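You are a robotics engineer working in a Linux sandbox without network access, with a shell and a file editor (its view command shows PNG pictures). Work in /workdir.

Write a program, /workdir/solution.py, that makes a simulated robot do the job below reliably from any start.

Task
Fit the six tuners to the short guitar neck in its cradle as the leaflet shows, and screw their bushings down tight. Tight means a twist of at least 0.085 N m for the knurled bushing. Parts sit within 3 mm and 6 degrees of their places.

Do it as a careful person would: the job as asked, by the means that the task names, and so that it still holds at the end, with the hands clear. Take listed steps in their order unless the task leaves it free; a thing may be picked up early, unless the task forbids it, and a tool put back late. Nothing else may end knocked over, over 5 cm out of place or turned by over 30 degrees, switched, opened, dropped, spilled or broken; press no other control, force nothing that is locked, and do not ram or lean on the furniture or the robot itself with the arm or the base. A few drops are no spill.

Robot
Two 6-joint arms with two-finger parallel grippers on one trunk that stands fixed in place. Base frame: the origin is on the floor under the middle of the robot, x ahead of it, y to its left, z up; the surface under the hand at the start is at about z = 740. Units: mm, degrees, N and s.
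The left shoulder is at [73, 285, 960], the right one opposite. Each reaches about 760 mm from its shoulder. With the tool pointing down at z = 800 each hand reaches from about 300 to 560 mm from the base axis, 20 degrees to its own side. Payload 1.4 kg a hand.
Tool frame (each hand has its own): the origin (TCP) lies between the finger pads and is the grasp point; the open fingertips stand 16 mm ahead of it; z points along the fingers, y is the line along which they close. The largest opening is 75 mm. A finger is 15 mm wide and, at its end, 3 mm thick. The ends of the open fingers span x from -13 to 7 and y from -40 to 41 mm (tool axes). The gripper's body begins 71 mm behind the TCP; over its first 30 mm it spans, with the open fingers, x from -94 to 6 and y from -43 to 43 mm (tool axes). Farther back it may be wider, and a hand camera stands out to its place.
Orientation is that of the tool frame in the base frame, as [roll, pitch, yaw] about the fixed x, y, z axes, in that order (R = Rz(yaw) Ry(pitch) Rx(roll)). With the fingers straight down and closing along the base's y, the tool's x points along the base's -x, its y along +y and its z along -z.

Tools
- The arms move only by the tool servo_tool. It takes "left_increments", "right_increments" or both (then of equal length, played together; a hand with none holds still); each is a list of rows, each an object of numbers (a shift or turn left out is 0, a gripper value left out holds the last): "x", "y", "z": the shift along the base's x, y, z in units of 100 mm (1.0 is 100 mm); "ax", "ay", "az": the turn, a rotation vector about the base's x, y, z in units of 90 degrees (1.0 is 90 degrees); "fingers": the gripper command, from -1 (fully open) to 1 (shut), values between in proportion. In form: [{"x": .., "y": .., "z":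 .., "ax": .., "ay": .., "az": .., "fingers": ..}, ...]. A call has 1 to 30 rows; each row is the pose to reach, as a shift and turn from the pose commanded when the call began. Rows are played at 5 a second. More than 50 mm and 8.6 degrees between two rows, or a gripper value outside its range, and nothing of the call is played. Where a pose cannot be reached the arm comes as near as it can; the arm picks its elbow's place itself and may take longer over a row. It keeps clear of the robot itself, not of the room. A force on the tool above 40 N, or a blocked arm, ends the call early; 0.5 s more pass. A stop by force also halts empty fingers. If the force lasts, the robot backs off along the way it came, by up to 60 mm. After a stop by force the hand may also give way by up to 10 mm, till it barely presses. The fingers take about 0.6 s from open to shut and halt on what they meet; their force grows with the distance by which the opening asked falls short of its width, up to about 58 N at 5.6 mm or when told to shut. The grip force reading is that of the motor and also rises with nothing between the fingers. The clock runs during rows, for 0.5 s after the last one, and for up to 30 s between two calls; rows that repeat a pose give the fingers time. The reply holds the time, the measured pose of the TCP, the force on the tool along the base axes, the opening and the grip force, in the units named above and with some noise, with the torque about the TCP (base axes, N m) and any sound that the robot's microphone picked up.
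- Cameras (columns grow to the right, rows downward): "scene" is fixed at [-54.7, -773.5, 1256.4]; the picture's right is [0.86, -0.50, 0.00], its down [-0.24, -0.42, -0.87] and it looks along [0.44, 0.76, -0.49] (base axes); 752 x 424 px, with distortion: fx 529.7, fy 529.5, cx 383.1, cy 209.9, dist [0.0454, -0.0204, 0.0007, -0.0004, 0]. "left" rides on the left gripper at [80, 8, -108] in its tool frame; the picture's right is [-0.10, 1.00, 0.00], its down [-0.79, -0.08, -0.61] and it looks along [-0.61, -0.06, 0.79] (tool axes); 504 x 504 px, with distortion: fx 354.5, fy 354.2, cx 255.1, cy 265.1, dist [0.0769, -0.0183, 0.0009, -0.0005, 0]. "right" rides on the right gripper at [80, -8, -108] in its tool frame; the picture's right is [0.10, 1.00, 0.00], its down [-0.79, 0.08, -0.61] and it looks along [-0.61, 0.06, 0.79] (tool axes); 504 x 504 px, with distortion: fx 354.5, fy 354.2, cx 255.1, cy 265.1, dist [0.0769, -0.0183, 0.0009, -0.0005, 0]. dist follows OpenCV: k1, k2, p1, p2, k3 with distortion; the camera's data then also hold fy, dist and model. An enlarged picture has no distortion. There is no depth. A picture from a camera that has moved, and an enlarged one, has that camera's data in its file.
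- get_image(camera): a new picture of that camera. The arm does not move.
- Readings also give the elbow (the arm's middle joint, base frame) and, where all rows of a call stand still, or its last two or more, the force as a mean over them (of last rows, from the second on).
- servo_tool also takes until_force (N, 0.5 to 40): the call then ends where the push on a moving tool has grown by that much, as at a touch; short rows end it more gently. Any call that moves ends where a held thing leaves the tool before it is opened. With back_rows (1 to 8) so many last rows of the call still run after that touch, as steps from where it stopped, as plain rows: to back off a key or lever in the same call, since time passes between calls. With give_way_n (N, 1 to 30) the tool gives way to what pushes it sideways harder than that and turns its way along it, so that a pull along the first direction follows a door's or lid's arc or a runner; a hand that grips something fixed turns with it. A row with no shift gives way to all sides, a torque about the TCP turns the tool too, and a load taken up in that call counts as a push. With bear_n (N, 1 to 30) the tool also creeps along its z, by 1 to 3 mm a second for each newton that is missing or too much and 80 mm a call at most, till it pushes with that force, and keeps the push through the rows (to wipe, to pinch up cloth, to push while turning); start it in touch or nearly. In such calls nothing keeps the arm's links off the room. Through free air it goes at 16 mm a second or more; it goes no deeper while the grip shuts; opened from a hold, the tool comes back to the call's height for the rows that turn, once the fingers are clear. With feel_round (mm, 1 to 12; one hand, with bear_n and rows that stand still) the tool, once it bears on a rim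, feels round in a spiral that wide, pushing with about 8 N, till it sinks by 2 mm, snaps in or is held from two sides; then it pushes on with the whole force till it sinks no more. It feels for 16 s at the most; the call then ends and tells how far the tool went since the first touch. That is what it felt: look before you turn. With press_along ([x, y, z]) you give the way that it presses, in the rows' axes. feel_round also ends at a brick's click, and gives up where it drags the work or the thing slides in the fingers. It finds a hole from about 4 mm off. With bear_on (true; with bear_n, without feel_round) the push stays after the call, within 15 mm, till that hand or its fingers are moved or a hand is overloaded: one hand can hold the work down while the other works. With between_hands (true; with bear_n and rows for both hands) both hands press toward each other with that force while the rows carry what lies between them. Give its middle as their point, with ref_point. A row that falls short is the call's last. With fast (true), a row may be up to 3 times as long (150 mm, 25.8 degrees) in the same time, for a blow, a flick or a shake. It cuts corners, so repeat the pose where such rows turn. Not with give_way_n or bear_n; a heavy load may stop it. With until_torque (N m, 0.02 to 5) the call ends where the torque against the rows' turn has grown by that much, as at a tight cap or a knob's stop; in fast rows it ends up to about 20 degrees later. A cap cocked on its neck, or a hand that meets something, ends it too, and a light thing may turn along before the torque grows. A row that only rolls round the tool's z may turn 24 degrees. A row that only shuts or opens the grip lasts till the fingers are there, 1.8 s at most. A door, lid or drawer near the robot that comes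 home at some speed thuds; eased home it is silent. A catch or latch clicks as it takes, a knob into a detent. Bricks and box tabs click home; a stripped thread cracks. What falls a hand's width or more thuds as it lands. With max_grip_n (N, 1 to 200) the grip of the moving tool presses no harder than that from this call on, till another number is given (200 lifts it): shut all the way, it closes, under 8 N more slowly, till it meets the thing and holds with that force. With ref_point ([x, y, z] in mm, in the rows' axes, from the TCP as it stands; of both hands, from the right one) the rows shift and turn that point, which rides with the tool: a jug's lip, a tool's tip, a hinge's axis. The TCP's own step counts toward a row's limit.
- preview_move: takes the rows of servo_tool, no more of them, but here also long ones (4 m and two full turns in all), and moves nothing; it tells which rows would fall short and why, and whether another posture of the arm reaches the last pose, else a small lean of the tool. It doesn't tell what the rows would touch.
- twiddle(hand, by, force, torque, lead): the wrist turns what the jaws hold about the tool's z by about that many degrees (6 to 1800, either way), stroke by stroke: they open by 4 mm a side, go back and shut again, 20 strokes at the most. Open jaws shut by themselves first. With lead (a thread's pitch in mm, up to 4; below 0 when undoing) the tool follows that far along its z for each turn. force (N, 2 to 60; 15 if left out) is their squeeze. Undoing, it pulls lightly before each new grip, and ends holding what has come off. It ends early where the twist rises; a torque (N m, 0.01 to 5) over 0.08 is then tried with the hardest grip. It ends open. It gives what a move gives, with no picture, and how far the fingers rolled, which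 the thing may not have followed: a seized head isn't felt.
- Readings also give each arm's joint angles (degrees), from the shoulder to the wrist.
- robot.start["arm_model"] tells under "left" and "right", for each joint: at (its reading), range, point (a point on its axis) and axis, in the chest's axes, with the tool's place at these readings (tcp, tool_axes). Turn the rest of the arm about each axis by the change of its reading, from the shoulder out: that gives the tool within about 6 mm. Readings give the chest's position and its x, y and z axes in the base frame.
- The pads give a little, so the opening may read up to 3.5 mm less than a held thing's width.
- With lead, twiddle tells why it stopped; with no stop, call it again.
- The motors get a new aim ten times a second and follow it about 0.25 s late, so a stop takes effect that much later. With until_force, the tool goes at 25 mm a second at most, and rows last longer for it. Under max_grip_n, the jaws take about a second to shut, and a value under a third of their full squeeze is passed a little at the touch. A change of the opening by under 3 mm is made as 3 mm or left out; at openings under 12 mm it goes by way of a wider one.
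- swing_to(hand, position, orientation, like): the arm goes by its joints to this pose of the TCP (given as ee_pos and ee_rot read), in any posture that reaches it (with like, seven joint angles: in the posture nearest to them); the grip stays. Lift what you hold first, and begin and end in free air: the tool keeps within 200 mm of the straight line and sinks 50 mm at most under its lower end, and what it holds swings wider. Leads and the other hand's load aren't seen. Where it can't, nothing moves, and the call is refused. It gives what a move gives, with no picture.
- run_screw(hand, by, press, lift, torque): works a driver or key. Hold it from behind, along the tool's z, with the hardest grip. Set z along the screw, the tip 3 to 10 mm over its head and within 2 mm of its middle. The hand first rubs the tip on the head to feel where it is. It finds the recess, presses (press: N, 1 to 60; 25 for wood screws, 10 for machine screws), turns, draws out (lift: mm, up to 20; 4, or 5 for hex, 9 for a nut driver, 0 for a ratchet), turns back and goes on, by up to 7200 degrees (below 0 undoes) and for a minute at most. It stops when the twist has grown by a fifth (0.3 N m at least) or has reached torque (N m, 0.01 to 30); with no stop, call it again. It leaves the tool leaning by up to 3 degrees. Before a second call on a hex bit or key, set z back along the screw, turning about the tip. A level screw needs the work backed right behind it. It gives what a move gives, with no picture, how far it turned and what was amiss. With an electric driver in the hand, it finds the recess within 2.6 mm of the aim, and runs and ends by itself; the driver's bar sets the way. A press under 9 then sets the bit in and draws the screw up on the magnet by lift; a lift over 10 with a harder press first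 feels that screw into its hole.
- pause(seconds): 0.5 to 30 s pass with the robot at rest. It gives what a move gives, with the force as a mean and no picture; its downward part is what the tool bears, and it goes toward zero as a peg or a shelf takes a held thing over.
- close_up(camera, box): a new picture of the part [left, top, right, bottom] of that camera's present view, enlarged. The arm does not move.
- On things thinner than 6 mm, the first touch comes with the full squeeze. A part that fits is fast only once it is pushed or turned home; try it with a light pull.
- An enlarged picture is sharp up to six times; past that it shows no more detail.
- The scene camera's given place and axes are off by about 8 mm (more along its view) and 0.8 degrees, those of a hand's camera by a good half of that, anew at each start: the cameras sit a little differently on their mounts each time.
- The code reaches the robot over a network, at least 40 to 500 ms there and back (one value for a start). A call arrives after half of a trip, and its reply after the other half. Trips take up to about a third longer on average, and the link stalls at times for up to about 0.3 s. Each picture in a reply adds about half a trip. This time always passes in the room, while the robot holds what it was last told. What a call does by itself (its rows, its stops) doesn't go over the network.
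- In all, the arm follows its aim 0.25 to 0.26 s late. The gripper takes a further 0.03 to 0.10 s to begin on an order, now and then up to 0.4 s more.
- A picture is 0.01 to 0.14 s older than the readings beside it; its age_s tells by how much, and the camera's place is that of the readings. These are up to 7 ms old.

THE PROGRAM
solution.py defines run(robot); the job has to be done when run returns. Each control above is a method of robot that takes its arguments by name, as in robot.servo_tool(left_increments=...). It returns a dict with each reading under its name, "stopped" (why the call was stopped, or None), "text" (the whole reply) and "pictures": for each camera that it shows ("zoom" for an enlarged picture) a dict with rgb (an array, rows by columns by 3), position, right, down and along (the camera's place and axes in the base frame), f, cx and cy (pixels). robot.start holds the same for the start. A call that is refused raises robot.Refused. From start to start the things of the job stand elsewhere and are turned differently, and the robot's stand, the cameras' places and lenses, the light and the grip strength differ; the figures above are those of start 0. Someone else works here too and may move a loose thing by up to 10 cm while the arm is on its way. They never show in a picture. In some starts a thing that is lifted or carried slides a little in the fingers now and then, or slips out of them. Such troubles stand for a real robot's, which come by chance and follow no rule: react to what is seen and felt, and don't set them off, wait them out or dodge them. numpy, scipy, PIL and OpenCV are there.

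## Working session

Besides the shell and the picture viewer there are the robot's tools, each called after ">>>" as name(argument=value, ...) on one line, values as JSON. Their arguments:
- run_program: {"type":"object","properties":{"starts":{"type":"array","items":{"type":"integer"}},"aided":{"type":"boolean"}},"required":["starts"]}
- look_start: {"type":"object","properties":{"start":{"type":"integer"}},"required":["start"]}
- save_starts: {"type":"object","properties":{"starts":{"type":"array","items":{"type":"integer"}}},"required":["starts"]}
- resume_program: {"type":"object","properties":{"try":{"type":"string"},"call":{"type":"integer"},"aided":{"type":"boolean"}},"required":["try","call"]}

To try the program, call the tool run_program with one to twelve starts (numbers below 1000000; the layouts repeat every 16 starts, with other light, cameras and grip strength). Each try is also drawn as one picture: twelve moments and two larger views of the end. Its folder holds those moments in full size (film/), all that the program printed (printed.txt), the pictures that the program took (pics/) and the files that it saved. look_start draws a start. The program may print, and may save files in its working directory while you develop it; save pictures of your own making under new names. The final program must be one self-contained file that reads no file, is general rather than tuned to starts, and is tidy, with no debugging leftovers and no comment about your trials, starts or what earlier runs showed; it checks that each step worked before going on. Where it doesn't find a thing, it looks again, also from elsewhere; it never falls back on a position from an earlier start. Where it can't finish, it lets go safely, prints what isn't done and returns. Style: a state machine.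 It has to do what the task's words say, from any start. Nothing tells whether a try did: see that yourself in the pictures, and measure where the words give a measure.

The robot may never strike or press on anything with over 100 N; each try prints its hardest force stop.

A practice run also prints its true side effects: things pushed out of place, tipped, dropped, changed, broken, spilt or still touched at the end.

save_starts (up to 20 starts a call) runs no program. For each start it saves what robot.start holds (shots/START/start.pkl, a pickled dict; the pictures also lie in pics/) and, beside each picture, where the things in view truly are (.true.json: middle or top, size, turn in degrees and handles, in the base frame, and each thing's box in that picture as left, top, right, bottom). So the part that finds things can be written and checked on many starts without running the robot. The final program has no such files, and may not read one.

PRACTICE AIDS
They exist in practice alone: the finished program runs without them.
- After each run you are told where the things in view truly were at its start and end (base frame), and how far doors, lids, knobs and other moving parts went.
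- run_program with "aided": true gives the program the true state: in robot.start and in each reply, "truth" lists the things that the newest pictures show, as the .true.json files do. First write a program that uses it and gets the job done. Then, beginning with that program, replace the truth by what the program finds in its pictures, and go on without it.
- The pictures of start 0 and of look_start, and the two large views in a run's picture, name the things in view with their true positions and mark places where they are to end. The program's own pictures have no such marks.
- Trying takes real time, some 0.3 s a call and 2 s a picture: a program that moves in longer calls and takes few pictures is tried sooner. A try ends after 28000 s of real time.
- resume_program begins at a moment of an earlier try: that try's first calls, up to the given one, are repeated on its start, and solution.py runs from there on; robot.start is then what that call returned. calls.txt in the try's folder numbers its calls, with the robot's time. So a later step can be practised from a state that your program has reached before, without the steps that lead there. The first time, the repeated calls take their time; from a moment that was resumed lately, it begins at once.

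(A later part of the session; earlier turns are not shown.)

```bash
cd /workdir; cat src/8_planning.py src/4b_kinds.py
```

```text
# ---------------------------------------------------------------- choosing grasps

HOVER, LAST_LOOK, LIFT, DRAW = 55, 18, 75, 60
RELAY, DROPS = 7, (0, 3)
STROKE_STEP = 5

Choice = namedtuple("Choice", "cost thing arm grip tool")


def backed(tools, distance, slant=2):
    """Tool poses drawn back the way they come: up, along the fingers and off the trunk, between the fingers' flats."""
    off_trunk = np.multiply.outer(np.clip((215 - tools[..., 0, 3]) / 50, 0, 0.9), X)
    closing, way = tools[..., :3, 1], unit(Z - slant * tools[..., :3, 2])
    way = np.where(off_trunk > 0, np.maximum(way, off_trunk), way)
    return shifted(tools, distance * unit(way - closing * (closing * way).sum(-1, keepdims=True)))


def reachable(arm, tools):
    """Whether the fingers point down well enough and the joints stay within their ranges."""
    good = (tools[..., 2, 2] < -0.45) & (np.abs(tools[..., 2, 1]) < 0.6)
    if good.any():
        q = inverse(arm.side, tools[good])
        good[good] = ((q > JOINT_LOW) & (q < JOINT_HIGH)).all(-1)
    return good


def reach_cost(arm, tools):
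    """What it costs to bring the joints to each tool pose; infinite where they can't get there."""
    margin = np.minimum(arm.margin(tools), arm.margin(raised(tools, HOVER)))
    elbow = arm.joints(tools)[..., 2]
    return np.where(margin > 1, np.maximum(8 - margin, 0) / 4 + np.maximum(55 - elbow, 0) / 10, np.inf)


def room_cost(arm, tools, grip_, relief, thinning=1):
    """What it costs to have the hand this close to other things; infinite where it would touch them."""
    body = hand_skin(grip_.width + 1, grip_.opening)[::thinning]
    least, ample = [arm.room(relief, tools, body, margin) for margin in (2, 5)]
    for height in (20, HOVER):
        least = np.minimum(least, arm.room(relief, backed(tools, height), body[::3], 2))
    return np.where(least > 1.5, np.clip(3 - ample, 0, 6) / 2, np.inf)


def effort(arm, tools, grip_, relief):
    """The cost of each tool pose, from a rough outline of the hand."""
    cost, good = np.full(tools.shape[:-2], np.inf), reachable(arm, tools)
    if good.any():
        cost[good] = reach_cost(arm, tools[good]) + room_cost(arm, tools[good], grip_, relief, 11)
    return cost


def cheapest(arm, tools, costs, grip_, relief, watched=None, bound=np.inf):
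    """The best of many tool poses over which the camera sees a watched point, and its cost.

    The cost is infinite if none of them costs less than the bound."""
    tools, costs = tools.reshape(-1, 4, 4), costs.ravel()
    order = np.argsort(costs)[:(costs < bound).sum()]
    order, best = order[reachable(arm, tools[order])], (np.inf, np.eye(4))
    for batch in np.split(order, range(150, len(order), 150)):
        batch = batch[costs[batch] < bound]
        if len(batch) == 0:
            break
        total = costs[batch] + reach_cost(arm, tools[batch]) + arm.journey(tools[batch]) / 4
        if watched is not None:
            for height, surcharge in ((HOVER, np.inf), (LAST_LOOK, 2)):
                cameras = backed(tools[batch], height) @ arm.mount()
                askew = angle(watched - cameras[:, :3, 3], cameras[:, :3, 2]) > 30
                total[askew | relief.hides(watched, cameras[:, :3, 3], 5)] += surcharge
        hopeful = total + room_cost(arm, tools[batch], grip_, relief, 11) < bound
        if hopeful.any():
            total = total[hopeful] + room_cost(arm, tools[batch[hopeful]], grip_, relief)
            if total.min() < bound:
                bound, best = total.min(), (total.min(), tools[batch[hopeful][total.argmin()]])
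    return best


def clearings(scene, arms, count=5):
    """Free places on the table, spread out, at which a part can be laid down."""
    relief = scene.relief()
    room = cv2.distanceTransform(np.uint8(relief.widened(0) < TABLE + 1), cv2.DIST_L2, 5)
    points = apply(scene.cradle.pose, grid((400, 400), 10) + (TABLE - BLOCK_TOP) * Z)
    room = room[tuple(relief.cells(points).T)]
    distance = np.min([np.abs(length((points - ARM_BASE[arm.side])[:, :2]) - 400) for arm in arms], 0)
    merit = np.minimum(room, 110) - np.maximum(distance - 60, 0) / 2
    merit[(room < 45) | (points[:, 0] < max(scene.cradle.position[0] - 120, 260))] = -np.inf
    chosen = []
    while len(chosen) < count and merit.max() > -np.inf:
        chosen.append(points[merit.argmax()])
        merit[length(points - chosen[-1]) < 110] = -np.inf
    return np.reshape(chosen, (-1, 3))


def sunken(part, relief):
    """How far a part seems to reach into what it lies on; the hand is then as much higher than it seems."""
    corners = apply(part.pose, part.shape.corners)
    return np.clip((relief.under(corners[:, None] + grid(5, 5)).min(1) - corners[:, 2]).max(), 0, 3)


def can_fit(grip_, grasps, leeway):
    """Whether a part can be fitted that is held with these tool poses, given in its own frame."""
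    up = grasps[..., 2, :3]
    lean = np.degrees(np.arctan2(-up[..., :1], -up[..., 2:]))
    return (np.abs(lean - grip_.fitting).min(-1, initial=90) < leeway) & (np.abs(up[..., 1]) < 0.26)


class Route:
    """The cheapest ways to get a part to one of its goals, laying it down and taking it anew where need be."""

    def __init__(self, kind, goals, scene, arms):
        self.kind, self.goals, self.scene, self.arms = kind, goals, scene, arms
        self.options = [(arm, grip_) for arm in arms for grip_ in kind.grips]
        self.spins = pose(rotation=kind.likenesses[0][kind.likenesses[1] == 0])
        self.relief = scene.relief(*scene.strays(), *(scene.fitted(TUNERS).values() if kind is BUSHINGS else ()))
        self.onward = [self.fitting(arm, grip_) for arm, grip_ in self.options]
        self.stages, self.values = np.zeros((0, 4, 4)), np.zeros(0)

    def fitting(self, arm, grip_):
        """What it costs to fit the part, for each direction of a grip."""
        costs, serves = np.full(len(grip_.tools), np.inf), can_fit(grip_, grip_.tools[:, 0], 1)
        tools = grip_.tools[serves, 0]
        poses = self.goals[:, None] @ self.spins
        costs[serves] = 1.5 * effort(arm, poses[:, :, None] @ tools, grip_, self.relief).min((0, 1))
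        return costs + angle(grip_.tools[:, 0, :3, 2], -Z) / 15

    def add_stages(self):
        """Takes in the ways that lead over poses on the table."""
        places, direct = clearings(self.scene, self.arms), self.onward
        rest, tip, surcharge = map(np.array, zip(*self.kind.laydowns))
        rotations = (about(Z, np.arange(0, 360, 30)) @ (turn(tip) @ turn(rest))[:, None]).reshape(-1, 3, 3)
        points = places[:, None] * [1, 1, 0] + np.outer(resting(self.kind, rotations, TABLE), Z)
        points = points + rotations @ (self.kind.anchor - self.kind.shape.corners.mean(0)) * [1, 1, 0]
        stages = anchored(self.kind, points, rotations).reshape(len(places), len(rest), -1, 4, 4)
        costs = [effort(arm, stages[..., None, None, :, :] @ grip_.shallow, grip_, self.relief).min(-1)
                 for arm, grip_ in self.options]
        settled = [np.argmin(length(rest - way) + length(tip)) for way in rest]
        for _ in range(4):
            values = np.min([(cost + grip_.costs.min(1) + onward).min(-1)
                             for cost, (_, grip_), onward in zip(costs, self.options, self.onward)], 0)
            values = values[:, settled] + surcharge[:, None] + RELAY
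            self.onward = [np.minimum(ending, (cost + values[..., None]).min((0, 1, 2), initial=np.inf))
                           for cost, ending in zip(costs, direct)]
        self.stages = np.vstack([raised(stages, drop).reshape(-1, 4, 4) for drop in DROPS])
        self.values = np.add.outer(DROPS, values).ravel()

    def pick(self, part, like=None, bound=np.inf):
        """The best way to take a part, keeping to an earlier choice as far as that is still good."""
        turns, surcharge = self.kind.likenesses
        relief, choices = self.scene.relief(part), []
        sunk = sunken(part, relief)
        poses = anchored(self.kind, part.anchor + sunk * Z, part.pose[:3, :3] @ turns)
        for (arm, grip_), onward in zip(self.options, self.onward):
            way, direction = np.nonzero(reachable(arm, poses[:, None] @ grip_.tools[:, 0]) & (onward < bound))
            tools = poses[way, None] @ grip_.tools[direction]
            costs = (surcharge[way] + onward[direction])[:, None] + grip_.costs[direction] + 2 * part.mishaps
            if like is not None:
                likeness = (tools[..., :3, :3] * like.tool[:3, :3]).sum((-1, -2))
                costs = costs + 3 * ((likeness < 2.96) | (arm is not like.arm) | (grip_ is not like.grip))
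            cost, tool = cheapest(arm, tools, costs, grip_, relief, part.anchor, bound)
            choices.append(Choice(cost, part, arm, grip_, raised(tool, -sunk)))
            bound = min(bound, cost)
        return min(choices, key=lambda choice: choice.cost)

    def easiest(self, parts):
        """The best way to take any of the parts, by way of the table if there is no good straight one."""
        choice = self.pick(parts[0])
        for part in parts[1:]:
            choice = min(choice, self.pick(part, bound=choice.cost), key=lambda choice: choice.cost)
        if choice.cost < RELAY + 3 or len(self.stages):
            return choice
        self.add_stages()
        return self.easiest(parts) if len(self.stages) else choice

    def destination(self, hold):
        """Where to take the held part: its pose at a goal or on the table."""
        grasp = inv(hold.offset)
        tools = np.vstack([self.goals, self.stages])[:, None] @ self.spins @ grasp
        costs = np.r_[np.full(len(self.goals), 0 if can_fit(hold.grip, grasp, 7) else np.inf), self.values]
        cost, tool = cheapest(hold.arm, tools, costs.repeat(len(self.spins)), hold.grip, self.scene.relief(hold.thing))
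        if cost == np.inf and not len(self.stages):
            self.add_stages()
            if len(self.stages):
                return self.destination(hold)
        if cost == np.inf:
            raise Trouble(f"the {self.kind.name} can't be brought on as it lies in the fingers")
        return tool @ hold.offset


def neck_choice(arm, scene, goal):
    """The best way to take the neck for laying it down at a goal."""
    tools, relief = scene.neck.pose @ NECK_GRIP.tools, scene.relief(scene.neck)
    costs = NECK_GRIP.costs + effort(arm, goal @ NECK_GRIP.tools, NECK_GRIP, relief)
    cost, tool = cheapest(arm, tools, np.where(arm.margin(raised(tools, LIFT)) > 1, costs, np.inf), NECK_GRIP, relief)
    return Choice(cost, scene.neck, arm, NECK_GRIP, tool)


def drawing(part, arms, relief):
    """The best way to lay the flat of a shut finger over a part's far edge, so as to draw the part nearer."""
    top, choices = np.r_[part.middle[:2], apply(part.pose, part.shape.corners)[:, 2].max()], []
    for arm in arms:
        yaws = bearing(top - ARM_BASE[arm.side]) + np.arange(-30, 31, 15)
        yaw, lean, side, past = combinations(yaws, range(50, 70, 2), (-90, 90), (11, 5))
        tools = pose(top + past[:, None] * (about(Z, yaw) @ X) + Z, hand(yaw, lean) @ about(Z, side)) @ pose(-TIP * Z)
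        cost = 11 - past + reach_cost(arm, tools)
        for way in (0, DRAW / 2, DRAW):
            cost += room_cost(arm, drawn(tools, way, 2 - sunken(part, relief)), SHUT, relief)
        choices.append(Choice(cost.min(), part, arm, SHUT, tools[cost.argmin()]))
    return min(choices, key=lambda choice: choice.cost)


def drawn(tools, distance, depth=5):
    """Tool poses pressed down a little and drawn back level."""
    return shifted(tools, -distance * unit(tools[..., :3, 2] * [1, 1, 0]) - depth * Z)


def strokes(arms, foot, relief):
    """The arm and the tool poses, in clockwise order, for the longest screwing stroke about a point."""
    best = (-np.inf, None, None)
    for arm in arms:
        yaws = bearing(foot - ARM_BASE[arm.side]) + np.arange(130, -131, -STROKE_STEP)
        for lean in (0, 5, 10, 15, 20, 25):
            corner = pose(rotation=hand(0, lean)) @ pose([-lean / 6, 0, -TIP])
            tools = pose(foot, about(Z, yaws)) @ corner
            usable = (arm.margin(tools) > 4) & (arm.joints(tools)[:, 2] > 42)
            usable &= arm.room(relief, tools, hand_skin(14, 25), 2) > 0.5
            runs = np.split(np.arange(len(yaws)), np.flatnonzero(np.diff(usable)) + 1)
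            run = max(runs, key=lambda run: usable[run].sum())
            merit = 5 * usable[run].sum() - 2 * lean - 3 * np.maximum(60 - arm.joints(tools[run])[:, 2], 0).max()
            if usable[run].sum() > 12 and merit > best[0]:
                best = merit, arm, tools[run]
    if best[1] is None:
        raise Trouble("neither arm can turn a bushing at its post")
    return best[1:]


# A family of grasps: tool poses in the part's frame, by direction and by seat, and their costs; the poses with the
# shallowest seats; the leans with which the part can be fitted; the width that the jaws read on it
# and the opening with which they come and go.
Grip = namedtuple("Grip", "tools costs shallow fitting width opening")

# A kind of part: the point by which it is spotted, the edge support that proves it, the ways in which it may lie,
# its grips, the turns (with costs) that leave it much the same to the fingers, and (rest, tilt, cost) for laying it down.
Kind = namedtuple("Kind", "name shape anchor proof rests grips likenesses laydowns")


def grip(centre, width, opening, yaws, leans, seats, rolls=(0,), fitting=()):
    """Grasps round a centre; a seat is how far the fingertips reach past it, how far they lie aside of it, and a cost."""
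    yaw, lean, roll = combinations(yaws, leans, rolls)
    depth, aside, cost = np.transpose(seats)
    tools = pose(centre, hand(yaw, lean, roll))[:, None] @ pose(np.c_[aside, 0 * aside, depth - TIP])
    return Grip(tools, np.abs(roll)[:, None] / 5 + cost, tools[:, depth == depth.min()], fitting, width, opening)


def head_grip():
    """Grasps on a bushing's head; they cost the more, the nearer its flank comes to the edges of the pads."""
    seats = [(depth, aside, abs(aside) / 5) for depth in (0.5, 2, 3.5, 5.5) for aside in (0, 2.5, -2.5)]
    grasps = grip(HEAD, 13, 25, (0,), range(-180, 180, 5), seats, fitting=range(-15, 11))
    x, _, z = np.moveaxis(apply(inv(grasps.tools), HEAD + np.outer((0, 3, -3), Z)), -1, 0)
    bite = np.min([TIP - z, 5.2 - x, 6.8 + x], axis=0)
    insecurity = np.where(bite.max(-1) < 1.5, np.inf, 24 / (bite[..., 0] + bite.max(-1) + 1) - 2)
    return grasps._replace(costs=grasps.costs + insecurity)


def rests(*tips, yaws=range(0, 360, 10)):
    return np.vstack([about(Z, yaws) @ turn(tip) for tip in tips])


TUNERS = Kind(
    "tuner", TUNER, BUTTON, 0.58, [rests(0 * X), rests(90 * X, -90 * X), rests(-90 * Y, 135 * Y)],
    [grip((2, 0, 9), 17, 28, (0, 180), range(-180, 180, 5), [(2, 0, 0), (0.5, 0, 0.75)], fitting=range(-25, 26)),
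     grip((0, 0, 28), 5, 18, range(0, 360, 30), range(-90, 91, 5), [(4, 0, 1.5), (2.5, 0, 2.5)])],
    (np.eye(3)[None], np.zeros(1)),
    [(0 * X, 0 * X, 0), (0 * X, 20 * Y, 4), (0 * X, 40 * Y, 8), (0 * X, 20 * X, 6), (0 * X, -20 * X, 6),
     (90 * X, 0 * X, 2), (-90 * X, 0 * X, 2)])

SPINS = range(0, 360, 15)
ASKEW = np.array([0, 10, -10, 20, -20, 35, -35, 50, -50, 70, -70, 90, -90])
BUSHINGS = Kind(
    "bushing", BUSHING, HEAD, 0.75, [rests(0 * X, 180 * X, yaws=[0]), rests(90 * X, 59 * X, yaws=SPINS)], [head_grip()],
    (rests(*np.outer(ASKEW, X), yaws=SPINS), np.interp(abs(ASKEW), (0, 20, 35, 50, 90), (0, 7, 34, 36, 30)).repeat(len(SPINS))),
    [(rest * Y, tip * Y, cost) for rest, tip, cost in (
        (0, 0, 0), (0, 8, 2), (0, -8, 2), (0, 16, 6), (0, -16, 6), (90, 0, 0), (90, 15, 1), (-90, 0, 0), (-90, -15, 1),
        (180, 0, 0))])

SHUT = grip(0 * Z, 0, 1, (0,), (0,), [(0, 0, 0)])
NECK_GRIP = grip((0, NECK_MIDDLE + 10, -3), 47, 66, (-90, 90), (-10, 0, 10),
                 [(depth, aside, (5 - depth) / 2 + abs(aside) / 6) for depth in (5, 0, -4) for aside in (0, -25, 25)],
                 range(-35, 36, 5))
```

```bash
cd /workdir; cat src/3_vision.py src/4_models.py
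```

```text
# ---------------------------------------------------------------- shapes in pictures

# Colours by which a solid stands out from what lies behind its outline.
BRIGHT, BLUE, WARM = unit(np.array([[1, 1, 1], [0, 0, 1], [1, 0, -1.0]]))
COLD = unit(np.array([-1, -0.3, 0.3]))
ANY = np.zeros(3)


def box(low, high):
    return np.transpose(combinations(*zip(low, high))).astype(float)


def lathe(*rings, sides=24):
    """Corners of a solid turned round z, from (radius, height) rings."""
    a = np.arange(sides) * 2 * np.pi / sides
    return np.vstack([np.c_[r * np.cos(a), r * np.sin(a), np.full(sides, z)] for r, z in rings])


def slab(outline, *levels):
    """Corners of a flat solid, from its outline and (inset, height) levels."""
    outline = np.array(outline, float)
    middle, half = (outline.max(0) + outline.min(0)) / 2, np.ptp(outline, axis=0) / 2
    return np.vstack([np.c_[middle + (outline - middle) * (1 - inset / half), np.full(len(outline), z)]
                      for inset, z in levels])


def rounded(low, high, radius):
    a = np.radians([0, 30, 60, 90])
    arc = radius * (np.c_[np.cos(a), np.sin(a)] - 1)
    return np.vstack([arc * sign + np.where(sign > 0, high, low) for sign in box((-1, -1), (1, 1))])


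def edge(a, b, n1, n2, colour, sharp, spacing):
    """Samples along the edge from a to b between two faces with the normals n1 and n2."""
    size = length(b - a)
    count = max(1, round(size / spacing))
    points = a + np.outer((np.arange(count) + 0.5) / count, b - a)
    return np.c_[points, np.tile(np.r_[(b - a) / size, n1, n2, colour, sharp, size / count / spacing], (count, 1))]


def rim(centre, radius, up, colour):
    """Edge samples round the mouth of a hole."""
    corners = lathe((radius, 0))
    return [edge(centre + a, centre + b, up * Z, -unit(a + b), colour, True, 1.0)
            for a, b in zip(corners, np.roll(corners, 1, 0))]


class Shape:
    """Convex solids, each given as (corners, colour), with samples along their edges.

    The edges of a solid whose colour is None are not looked for; marks are further edges.
    The hands keep a berth from it beyond their usual margins."""

    def __init__(self, solids, spacing=1.0, marks=(), matte=True, berth=0):
        self.matte, self.berth = matte, berth
        self.solids = [corners for corners, _ in solids]
        self.corners = np.vstack(self.solids)
        self.planes, rows = [], [np.zeros((0, 17))]
        for corners, colour in solids:
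            hull = ConvexHull(corners)
            self.planes.append(np.unique(hull.equations.round(6), axis=0))
            for face, k in np.ndindex(hull.neighbors.shape):
                other = hull.neighbors[face, k]
                n1, n2 = hull.equations[[face, other], :3]
                if colour is not None and face < other and n1 @ n2 < 0.99999:
                    a, b = hull.points[np.delete(hull.simplices[face], k)]
                    rows.append(edge(a, b, n1, n2, colour, n1 @ n2 < 0.84, spacing))
        rows = np.vstack(rows)
        aside = 0.1 * (rows[:, 6:9] - rows[:, 9:12])
        flush = np.maximum(self.depth(rows[:, :3] + aside), self.depth(rows[:, :3] - aside)) > 0.05
        rows = np.vstack([rows[~flush], *marks])
        self.point, self.along, self.n1, self.n2, self.colour = np.split(rows[:, :15], 5, axis=1)
        self.sharp, self.weight = rows[:, 15] > 0, rows[:, 16]

    def depth(self, points):
        """How far points lie inside the shape; below zero outside it."""
        return np.max([-(points @ planes[:, :3].T + planes[:, 3]).max(-1) for planes in self.planes], axis=0)

    def hides(self, points, eye, grown=-0.05):
        hidden = np.zeros(len(points), bool)
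        for planes in self.planes:
            here = points @ planes[:, :3].T + planes[:, 3] - grown
            there = planes[:, :3] @ eye + planes[:, 3] - grown
            cross = here / np.where(here == there, 1e-9, here - there)
            enter, leave = np.where(here > 0, cross, 0).max(1), np.where(there > 0, cross, 1).min(1)
            hidden |= (enter < leave) & ~((here > 0) & (there > 0)).any(1)
        return hidden


class Thing:
    def __init__(self, shape, T):
        self.shape, self.pose = shape, T

    @property
    def position(self):
        return self.pose[:3, 3]


class View:
    """An undistorted picture from a hand's camera. Screens are the things that stand in its way."""

    def __init__(self, picture, arm):
        self.rgb = picture["rgb"]
        self.f, self.centre = picture["f"], np.array([picture["cx"], picture["cy"]])
        self.size = np.array(self.rgb.shape[1::-1])
        self.image = cv2.GaussianBlur(np.sqrt(self.rgb.astype(np.float32)), (0, 0), 0.8)
        self.arm, self.q, self.slack, self.width, self.tool = arm, arm.q, arm.slack, arm.width, arm.tool()
        self.camera = self.tool @ arm.mount()
        self.eye = self.camera[:3, 3]
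        self.screens = [Thing(gripper(round(self.width * 2) / 2), self.tool)]

    def past(self, things):
        """The same view, with those things as further screens that reach into it."""
        view = copy(self)
        outlines = [self.project(apply(thing.pose, thing.shape.corners)) for thing in things]
        view.screens = self.screens + [thing for thing, pixels in zip(things, outlines)
                                       if (pixels.max(0) > 0).all() and (pixels.min(0) < self.size).all()]
        return view

    def open(self, margin=3):
        """The pixels that the screens leave open."""
        mask = np.zeros(self.rgb.shape[:2], np.uint8)
        for thing in self.screens:
            for solid in thing.shape.solids:
                corners = apply(thing.pose, solid[:, None] + margin * box((-1, -1, -1), (1, 1, 1))).reshape(-1, 3)
                cv2.fillConvexPoly(mask, cv2.convexHull(np.int32(np.clip(self.project(corners), -3e4, 3e4))), 1)
        return mask == 0

    def project(self, points):
        c = (points - self.eye) @ self.camera[:3, :3]
        return self.centre + self.f * c[..., :2] / np.maximum(c[..., 2:], 1)

    def rays(self, pixels):
        flat = (pixels - self.centre) / self.f
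        return unit(np.concatenate([flat, np.ones_like(flat[..., :1])], -1) @ self.camera[:3, :3].T)

    def at_height(self, pixels, z):
        rays = self.rays(pixels)
        return self.eye + rays * (z - self.eye[2]) / np.minimum(rays[..., 2:], -1e-3)

    def scale(self, point):
        """Pixels per millimetre at a point."""
        return self.f / np.maximum((point - self.eye) @ self.camera[:3, 2], 1)

    def shows(self, points, grown=0.8):
        pixels = self.project(points)
        seen = ((pixels > 4) & (pixels < self.size - 4)).all(-1)
        for thing in self.screens:
            back = inv(thing.pose)
            seen[seen] = ~thing.shape.hides(apply(back, points[seen]), apply(back, self.eye), grown)
        return seen

    def edges(self, shape, T):
        """The visible edge samples of a shape: indices, pixels, normals and the colour step along them."""
        eye = apply(inv(T), self.eye)
        sight = unit(eye - shape.point)
        f1, f2 = (shape.n1 * sight).sum(1), (shape.n2 * sight).sum(1)
        outline = (f1 > 0) != (f2 > 0)
        index = np.flatnonzero(outline | shape.sharp & (f1 > 0.1) & (f2 > 0.1))
        index = index[~shape.hides(shape.point[index], eye)]
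        index = index[self.shows(apply(T, shape.point[index]))]
        point, n1, n2, outline = shape.point[index], shape.n1[index], shape.n2[index], outline[index, None]
        pixels = self.project(apply(T, point))
        normal = unit(self.project(apply(T, point + 0.1 * shape.along[index])) - pixels)[:, ::-1] * [1, -1]
        outward = self.project(apply(T, point + 0.1 * np.where(outline, n1 + n2, n2 - n1))) - pixels
        normal *= np.where((normal * outward).sum(1) < 0, -1, 1)[:, None]
        rise = (n2 - n1) @ T[2, :3]
        shading = np.sign(rise) * (np.abs(rise) > 0.5) * shape.colour[index].any(1) * shape.matte
        return index, pixels, normal, np.where(outline, -shape.colour[index], np.outer(shading, BRIGHT))

    def sample(self, pixels):
        pixels = pixels.astype(np.float32)
        return cv2.remap(self.image, pixels[..., 0], pixels[..., 1], cv2.INTER_LINEAR, borderMode=cv2.BORDER_REPLICATE)

    def seek(self, pixels, normal, colour, reach):
        """The offset along each normal at which the expected colour step is found, and its strength."""
        step = max(reach / 12, 0.5)
        half = max(1, round(1.2 / step))
        count = np.ceil(reach / step) + half + 1
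        t = np.arange(-count, count + 1) * step
        line = pixels[:, None] + t[:, None] * normal[:, None]
        along = normal[:, None, ::-1] * [1, -1]
        profile = sum(self.sample(line + k * along) for k in (-2, 0, 2)) / 3
        power, t = step_strength(profile[:, 2 * half:] - profile[:, :-2 * half], colour), t[half + 1:-half - 1]
        a, b, c = power[:, :-2], power[:, 1:-1], power[:, 2:]
        merit = np.where((b >= a) & (b >= c), b * np.exp(-(t / reach) ** 2), 0)
        pick = np.arange(len(pixels)), merit.argmax(1)
        offset = t[pick[1]] + step / 2 * (a - c)[pick] / np.minimum((a - 2 * b + c)[pick], -1e-6)
        return offset, np.where(merit[pick] > 0, b[pick], 0)

    def support(self, shape, T, shifts, slack):
        """For each shift of a pose, how much of the shape's edges the picture bears out, and of how much."""
        index, pixels, normal, colour = self.edges(shape, T)
        if len(index) == 0:
            return np.zeros(len(shifts)), 0.0
        middle = apply(T, shape.point[index].mean(0))
        spots = pixels[:, None] + (self.project(middle + shifts) - self.project(middle))
        across = normal[:, None] * max(slack * self.scale(middle), 1.0)
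        power = step_strength(self.sample(spots + across) - self.sample(spots - across), colour)
        weight = shape.weight[index] * np.where(colour.any(1), 1, 0.6)
        return weight @ np.tanh(power / 0.8), weight.sum()


def step_strength(change, colour):
    return np.where(colour.any(1)[:, None], np.einsum("nsc,nc->ns", change, colour), length(change) - 0.2)


def support(shape, T, views, shifts=np.zeros((1, 3)), slack=0.35):
    """The share of a shape's edges that the views bear out, for each shift of its pose."""
    found, sought = zip(*[view.support(shape, T, shifts, slack) for view in views])
    return np.sum(found, axis=0) / (sum(sought) + 5)


def search(shape, poses, views, shifts, slack=0.35):
    """Each pose under the shift that suits the views best, the best supported first."""
    scores = np.array([support(shape, T, views, shifts, slack) for T in poses])
    return [shifted(poses[i], shifts[scores[i].argmax()]) for i in np.argsort(-scores.max(1))]


Fit = namedtuple("Fit", "pose support certainty")


def fit(shape, T, views, spread, reaches, prior=None, axes=np.eye(3)):
    """Moves pose T till the shape's edges lie on those in the views.

    spread tells how far it may lie from the prior, as shifts along and turns about the given axes;
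    reaches are the widths within which the edges are sought, round by round."""
    prior = T if prior is None else prior
    stiffness = np.kron(np.eye(2), axes.T) / np.reshape(spread, (6, 1))
    stiffness = stiffness.T @ stiffness
    for reach in reaches:
        slopes, misses, trust = [np.zeros((0, 6))], [np.zeros(0)], [np.zeros(0)]
        for view in views:
            index, pixels, normal, colour = view.edges(shape, T)
            if len(index):
                scale = view.scale(T[:3, 3])
                offset, strength = view.seek(pixels, normal, colour, max(reach * scale, 1.2))
                moves = view.project(apply(nudged(T, 0.01 * np.eye(6)), shape.point[index])) - pixels
                slopes.append((moves * normal).sum(2).T / 0.01 / scale)
                misses.append(offset / scale)
                trust.append(np.clip(strength / 0.8, 0, 1) ** 2 * shape.weight[index] * np.where(colour.any(1), 1, 0.4))
        J, miss, trust = np.vstack(slopes), np.concatenate(misses), np.concatenate(trust)
        step = np.zeros(6)
        for _ in range(4):
            w = trust / (reach ** 2 + 9 * (miss - J @ step) ** 2)
            certainty = J.T * w @ J
            step = np.linalg.solve(certainty + stiffness, J.T * w @ miss + stiffness @ gap(T, prior))
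        T = nudged(T, step)
    return Fit(T, support(shape, T, views)[0], certainty)


# ---------------------------------------------------------------- the hand and the things of the job

TIP = 14.2


def finger_parts(width):
    """The tips, roots and feet of both fingers, as solids with eight corners."""
    sections = [np.c_[box(low, high), np.full(4, z)] + [0, width / 2, 0] for low, high, z in (
        ((-6.8, 0), (5.2, 2.8), TIP), ((-32.6, 1), (5.1, 7.9), -13), ((-72, 5.3), (4.5, 24.1), -50),
        ((-94, 4), (5, 30), -52), ((-94, 4), (5, 30), -64))]
    return [np.vstack(sections[k:k + 2]) * [1, side, 1] for k in (0, 1, 3) for side in (-1, 1)]


PALM = box((-94, -45, -110), (6, 45, -60))
WRIST = box((-76, -32, -200), (-12, 32, -110))
CAMERA = apply(pose([89, 0, -120], about(Y, -38)), box((-10, -21, -10), (10, 21, 10)))
CAMERA_ROD = box((-12, -13, -124), (80, 13, -109))


@lru_cache(maxsize=None)
def gripper(width):
    return Shape(list(zip(finger_parts(width) + [PALM], [-BRIGHT] * 4 + [None] * 3)))


def skin(corners, spacing):
    """Points all over a solid with eight corners."""
    points = corners.reshape(2, 2, 2, 3)
    for _ in range(3):
        count = int(length(points[1] - points[0]).max() / spacing) + 2
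        points = np.moveaxis(np.linspace(points[0], points[1], count), 0, 2)
    outer = np.ones(points.shape[:3], bool)
    outer[1:-1, 1:-1, 1:-1] = False
    return points[outer]


@lru_cache(maxsize=None)
def hand_skin(*widths):
    """Points on the hand, with its fingers at each of the given openings; their very tips may brush what lies under them."""
    fingers = [skin(part, spacing) for width in widths for part, spacing in zip(finger_parts(width), (4, 4, 9, 9, 13, 13))]
    points = np.vstack(fingers + [skin(part, 13) for part in (PALM, CAMERA, CAMERA_ROD)] + [skin(WRIST, 32)])
    return np.minimum(points, [np.inf, np.inf, TIP - 1])


# A tuner: origin under its post, x toward its button.
BUTTON = np.array([31.5, 0, 6.8])
POST_TOP = 40.2
POST = Shape([(lathe((2.95, 28), (2.95, 39), (2.1, POST_TOP)), ANY)], spacing=0.7)
TUNER = Shape([
    (slab(rounded((-8.8, -8.8), (12.8, 8.8), 3.5), (0.7, 0), (0, 0.7), (0, 11.7), (0.7, 12.4)), ANY),
    (lathe((4.7, 12.4), (4.7, 17.9), (2.95, 19.4)), ANY),
    (lathe((2.95, 19.4), (2.95, 39), (2.1, POST_TOP)), ANY),
    (lathe((2, 12.8), (2, 25), sides=12)[:, [2, 0, 1]] + [0, 0, BUTTON[2]], ANY),
    (slab([(x, side * y) for x, y in ((23.9, 4), (27.3, 7.6), (32, 9.35), (37.2, 8), (38.7, 3.9)) for side in (-1, 1)],
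          (0.8, 4.4), (0, 5.6), (0, 8), (0.8, 9.2)), BLUE)], matte=False)

# A bushing: origin at the foot of its stem.
STEM, BUSHING_TOP = 5.0, 12.0
HEAD = np.array([0, 0, 8.5])
END_OVER_END = pose(2 * HEAD, about(X, 180))
MOUTHS = rim(BUSHING_TOP * Z, 3.2, 1, ANY) + rim(0 * Z, 3.2, -1, ANY)
BUSHING = Shape([(lathe((7, STEM), (6.8, BUSHING_TOP)), ANY), (lathe((4.1, 0), (4.1, STEM)), ANY)], 0.7, MOUTHS, matte=False)
BORE = Shape([(solid, None) for solid in BUSHING.solids], marks=MOUTHS)

# The cradle: origin on top of its block, y toward the saddle. The posts stand at PLACES.
PLACES = [np.array([x, y, 0.0]) for x in (24, -24) for y in (42, 0, -42)]
POCKET_DEPTH = 6.0
BLOCK_TOP = TABLE + 30.6
BLOCK_SOLIDS = [box((-14.43, -61.8, -18.2), (14.43, 61.8, 0)), box((-40.85, -61.8, -18.2), (40.85, 61.8, -POCKET_DEPTH))]
BLOCK_SOLIDS += [box((-40.85, a, -18.2), (40.85, b, 0))
                 for a, b in ((-61.8, -51.55), (-32.45, -9.55), (9.55, 32.45), (51.55, 61.8))]
BLOCK_SOLIDS += [box((side * 37.5, -61.8, -18.2), (side * 40.85, 61.8, -3.95)) for side in (-1, 1)]
CRADLE = Shape([(solid, COLD) for solid in BLOCK_SOLIDS]
               + [(box((-45, -69, -30.6), (45, 521, -18.2)), None), (box((-45, 465, -18.2), (45, 521, 20)), None)], 2.5)

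# The neck: origin on top of its headstock between the middle holes, y toward the heel.
HEAD_THICKNESS = 13.1
NECK_MIDDLE = 217.0
NECK_SEAT = pose([0, 0, 19.1])
HEAD_OUTLINE = [(12, -80.6), (32, -73.6), (37.4, -64), (37.4, 55.5), (34, 65.5), (25, 73.5), (-25, 73.5),
                (-34, 65.5), (-37.4, 55.5), (-37.4, -56), (-35, -66), (-14, -77.4)]
FRETBOARD = [(-21.5, 83), (21.5, 83), (27, 515), (-27, 515)]
NECK = Shape([(slab(HEAD_OUTLINE, (0, 0), (0, -HEAD_THICKNESS)), WARM),
              (box((-22, 60, -HEAD_THICKNESS), (22, 83, 0)), None), (box((-22, 81, 0), (22, 85.5, 13.3)), None),
              (slab(FRETBOARD, (15, -HEAD_THICKNESS), (2, -2), (0, 5)), None),
              (slab(FRETBOARD, (0, 5), (0, 11)), -BLUE)],
             3, [mark for place in PLACES for mark in rim(place, 5.1, 1, BRIGHT)])

FRETS = Shape([(box((-18, y - 1, 11), (18, y + 1, 12)), BRIGHT) for y in 689.3 - 600 / 2 ** (np.arange(1, 21) / 12)], 4)
POST_OUT = POST_TOP - POCKET_DEPTH - NECK_SEAT[2, 3]


@lru_cache(maxsize=None)
def mounted(height):
    """A bushing on its post, with its head at a height over the headstock: origin in the mouth of the hole."""
    solids = [solid + (height - STEM) * Z for solid in BUSHING.solids]
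    post = lathe((2.95, 0), (2.95, POST_OUT - 1.2), (2.1, POST_OUT))
    return Shape([(solid, ANY) for solid in (*solids, post)], 0.7, rim(solids[0][-1] * Z, 3.2, 1, ANY), matte=False)


# The room that the hand takes which carries the neck.
NECK_HAND = Shape([(lathe((200, 0), (200, 500)) + NECK_MIDDLE * Y, None)])

# The board on which the parts came: origin on its top, the pegs toward y.
BOARD_THICKNESS = 9.0
PEGS = Shape([(lathe((2.5, 0), (2.5, 8), sides=12) + [x, 36, 0], ANY) for x in range(-100, 101, 40)])
BOARD = Shape([(box((-125, -60, -BOARD_THICKNESS), (125, 60, 0)), WARM)] + [(peg, None) for peg in PEGS.solids], 4)

# The leaflet on its stand: origin at the middle of its front foot, x toward its back.
LEAFLET = Shape([(slab([(0, 0), (193, 0), (96, 265)], (0, -210), (0, 210))[:, [0, 2, 1]], BRIGHT)], 6, berth=8)

# The robot's own trunk.
TRUNK = Shape([(box((-90, -437, 811), (161, 437, 853)), None)]
              + [(lathe((60, 811), (60, 1100), sides=8) + base * [1, 1, 0], None) for base in ARM_BASE.values()])


# Room to keep out of: all that is not surveyed yet, and other people's work to both sides of the cradle.
UNSEEN = Shape([(box((100, -800, 0), (950, 800, 800)), None), (box((560, -800, 0), (950, 800, 1010)), None)])
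UNSURVEYED = Shape([(box((-300, -900, -50), (700, 900, 30)), None), (box((220, -900, -50), (700, 900, 240)), None)])
NEIGHBOURS = Shape([(box(low, high), None) for low, high in (
    ((-180, -900, -50), (700, -425, -12)), ((-180, -900, -50), (700, -500, 30)),
    ((220, -900, -50), (700, -510, 240)), ((-180, 640, -50), (700, 900, 30)))])
WORK_AREA = np.array([(-178, -470), (450, 600)])


def disc(radius):
    return cv2.getStructuringElement(cv2.MORPH_ELLIPSE, (2 * radius + 1, 2 * radius + 1))


class Relief:
    """How high things stand over each square millimetre of the table."""

    CORNER, SIZE = np.array([-120, -800]), np.array([1100, 1600])

    def __init__(self, things):
        height = np.full(self.SIZE, TABLE, np.float32)
        for thing in things:
            berth = thing.shape.berth
            for corners, planes in zip(thing.shape.solids, thing.shape.planes):
                cells = self.cells(apply(thing.pose, corners))
                low, high = np.clip([cells.min(0) - berth, cells.max(0) + berth + 1], 0, self.SIZE)
                a, b, c, d = (planes @ inv(thing.pose)).T[..., None, None]
                x, y = np.ogrid[low[0]:high[0], low[1]:high[1]]
                z = -(a * (x + self.CORNER[0]) + b * (y + self.CORNER[1]) + d - berth) / np.where(np.abs(c) < 1e-5, 1e-5, c)
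                upper = c[:, 0, 0] > -1e-5
                top = np.where(z[upper].min(0) >= z[~upper].max(0), z[upper].min(0), TABLE)
                height[x, y] = np.maximum(height[x, y], top)
        self.maps = {0: height}

    def widened(self, margin):
        if margin not in self.maps:
            self.maps[margin] = cv2.dilate(self.maps[0], disc(margin) if margin < 10 else np.ones((2 * margin + 1,) * 2))
        return self.maps[margin]

    def cells(self, points):
        return np.clip(np.rint(points[..., :2] - self.CORNER), 0, self.SIZE - 1).astype(int)

    def under(self, points, margin=0):
        cells = self.cells(points)
        return self.widened(margin)[cells[..., 0], cells[..., 1]]

    def hides(self, point, eyes, margin):
        """For each eye, whether something stands between it and a point."""
        sight = point + unit(eyes - point)[:, None] * np.arange(15, 200, 5)[:, None]
        ground = self.under(sight, margin)
        low = (sight[..., 2] < ground) & (ground > self.under(point, margin) + 5)
        return low.any(1) | TRUNK.hides(eyes, point, margin)

    def room(self, poses, points, margin=0):
        """For each pose, how far the points that ride with it stay above everything."""
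        rooms = [np.zeros(0)]
        for first in range(0, len(poses), 200):
            placed = apply(poses[first:first + 200], points)
            rooms.append((placed[..., 2] - self.under(placed, margin)).min(-1))
        return np.concatenate(rooms)
```

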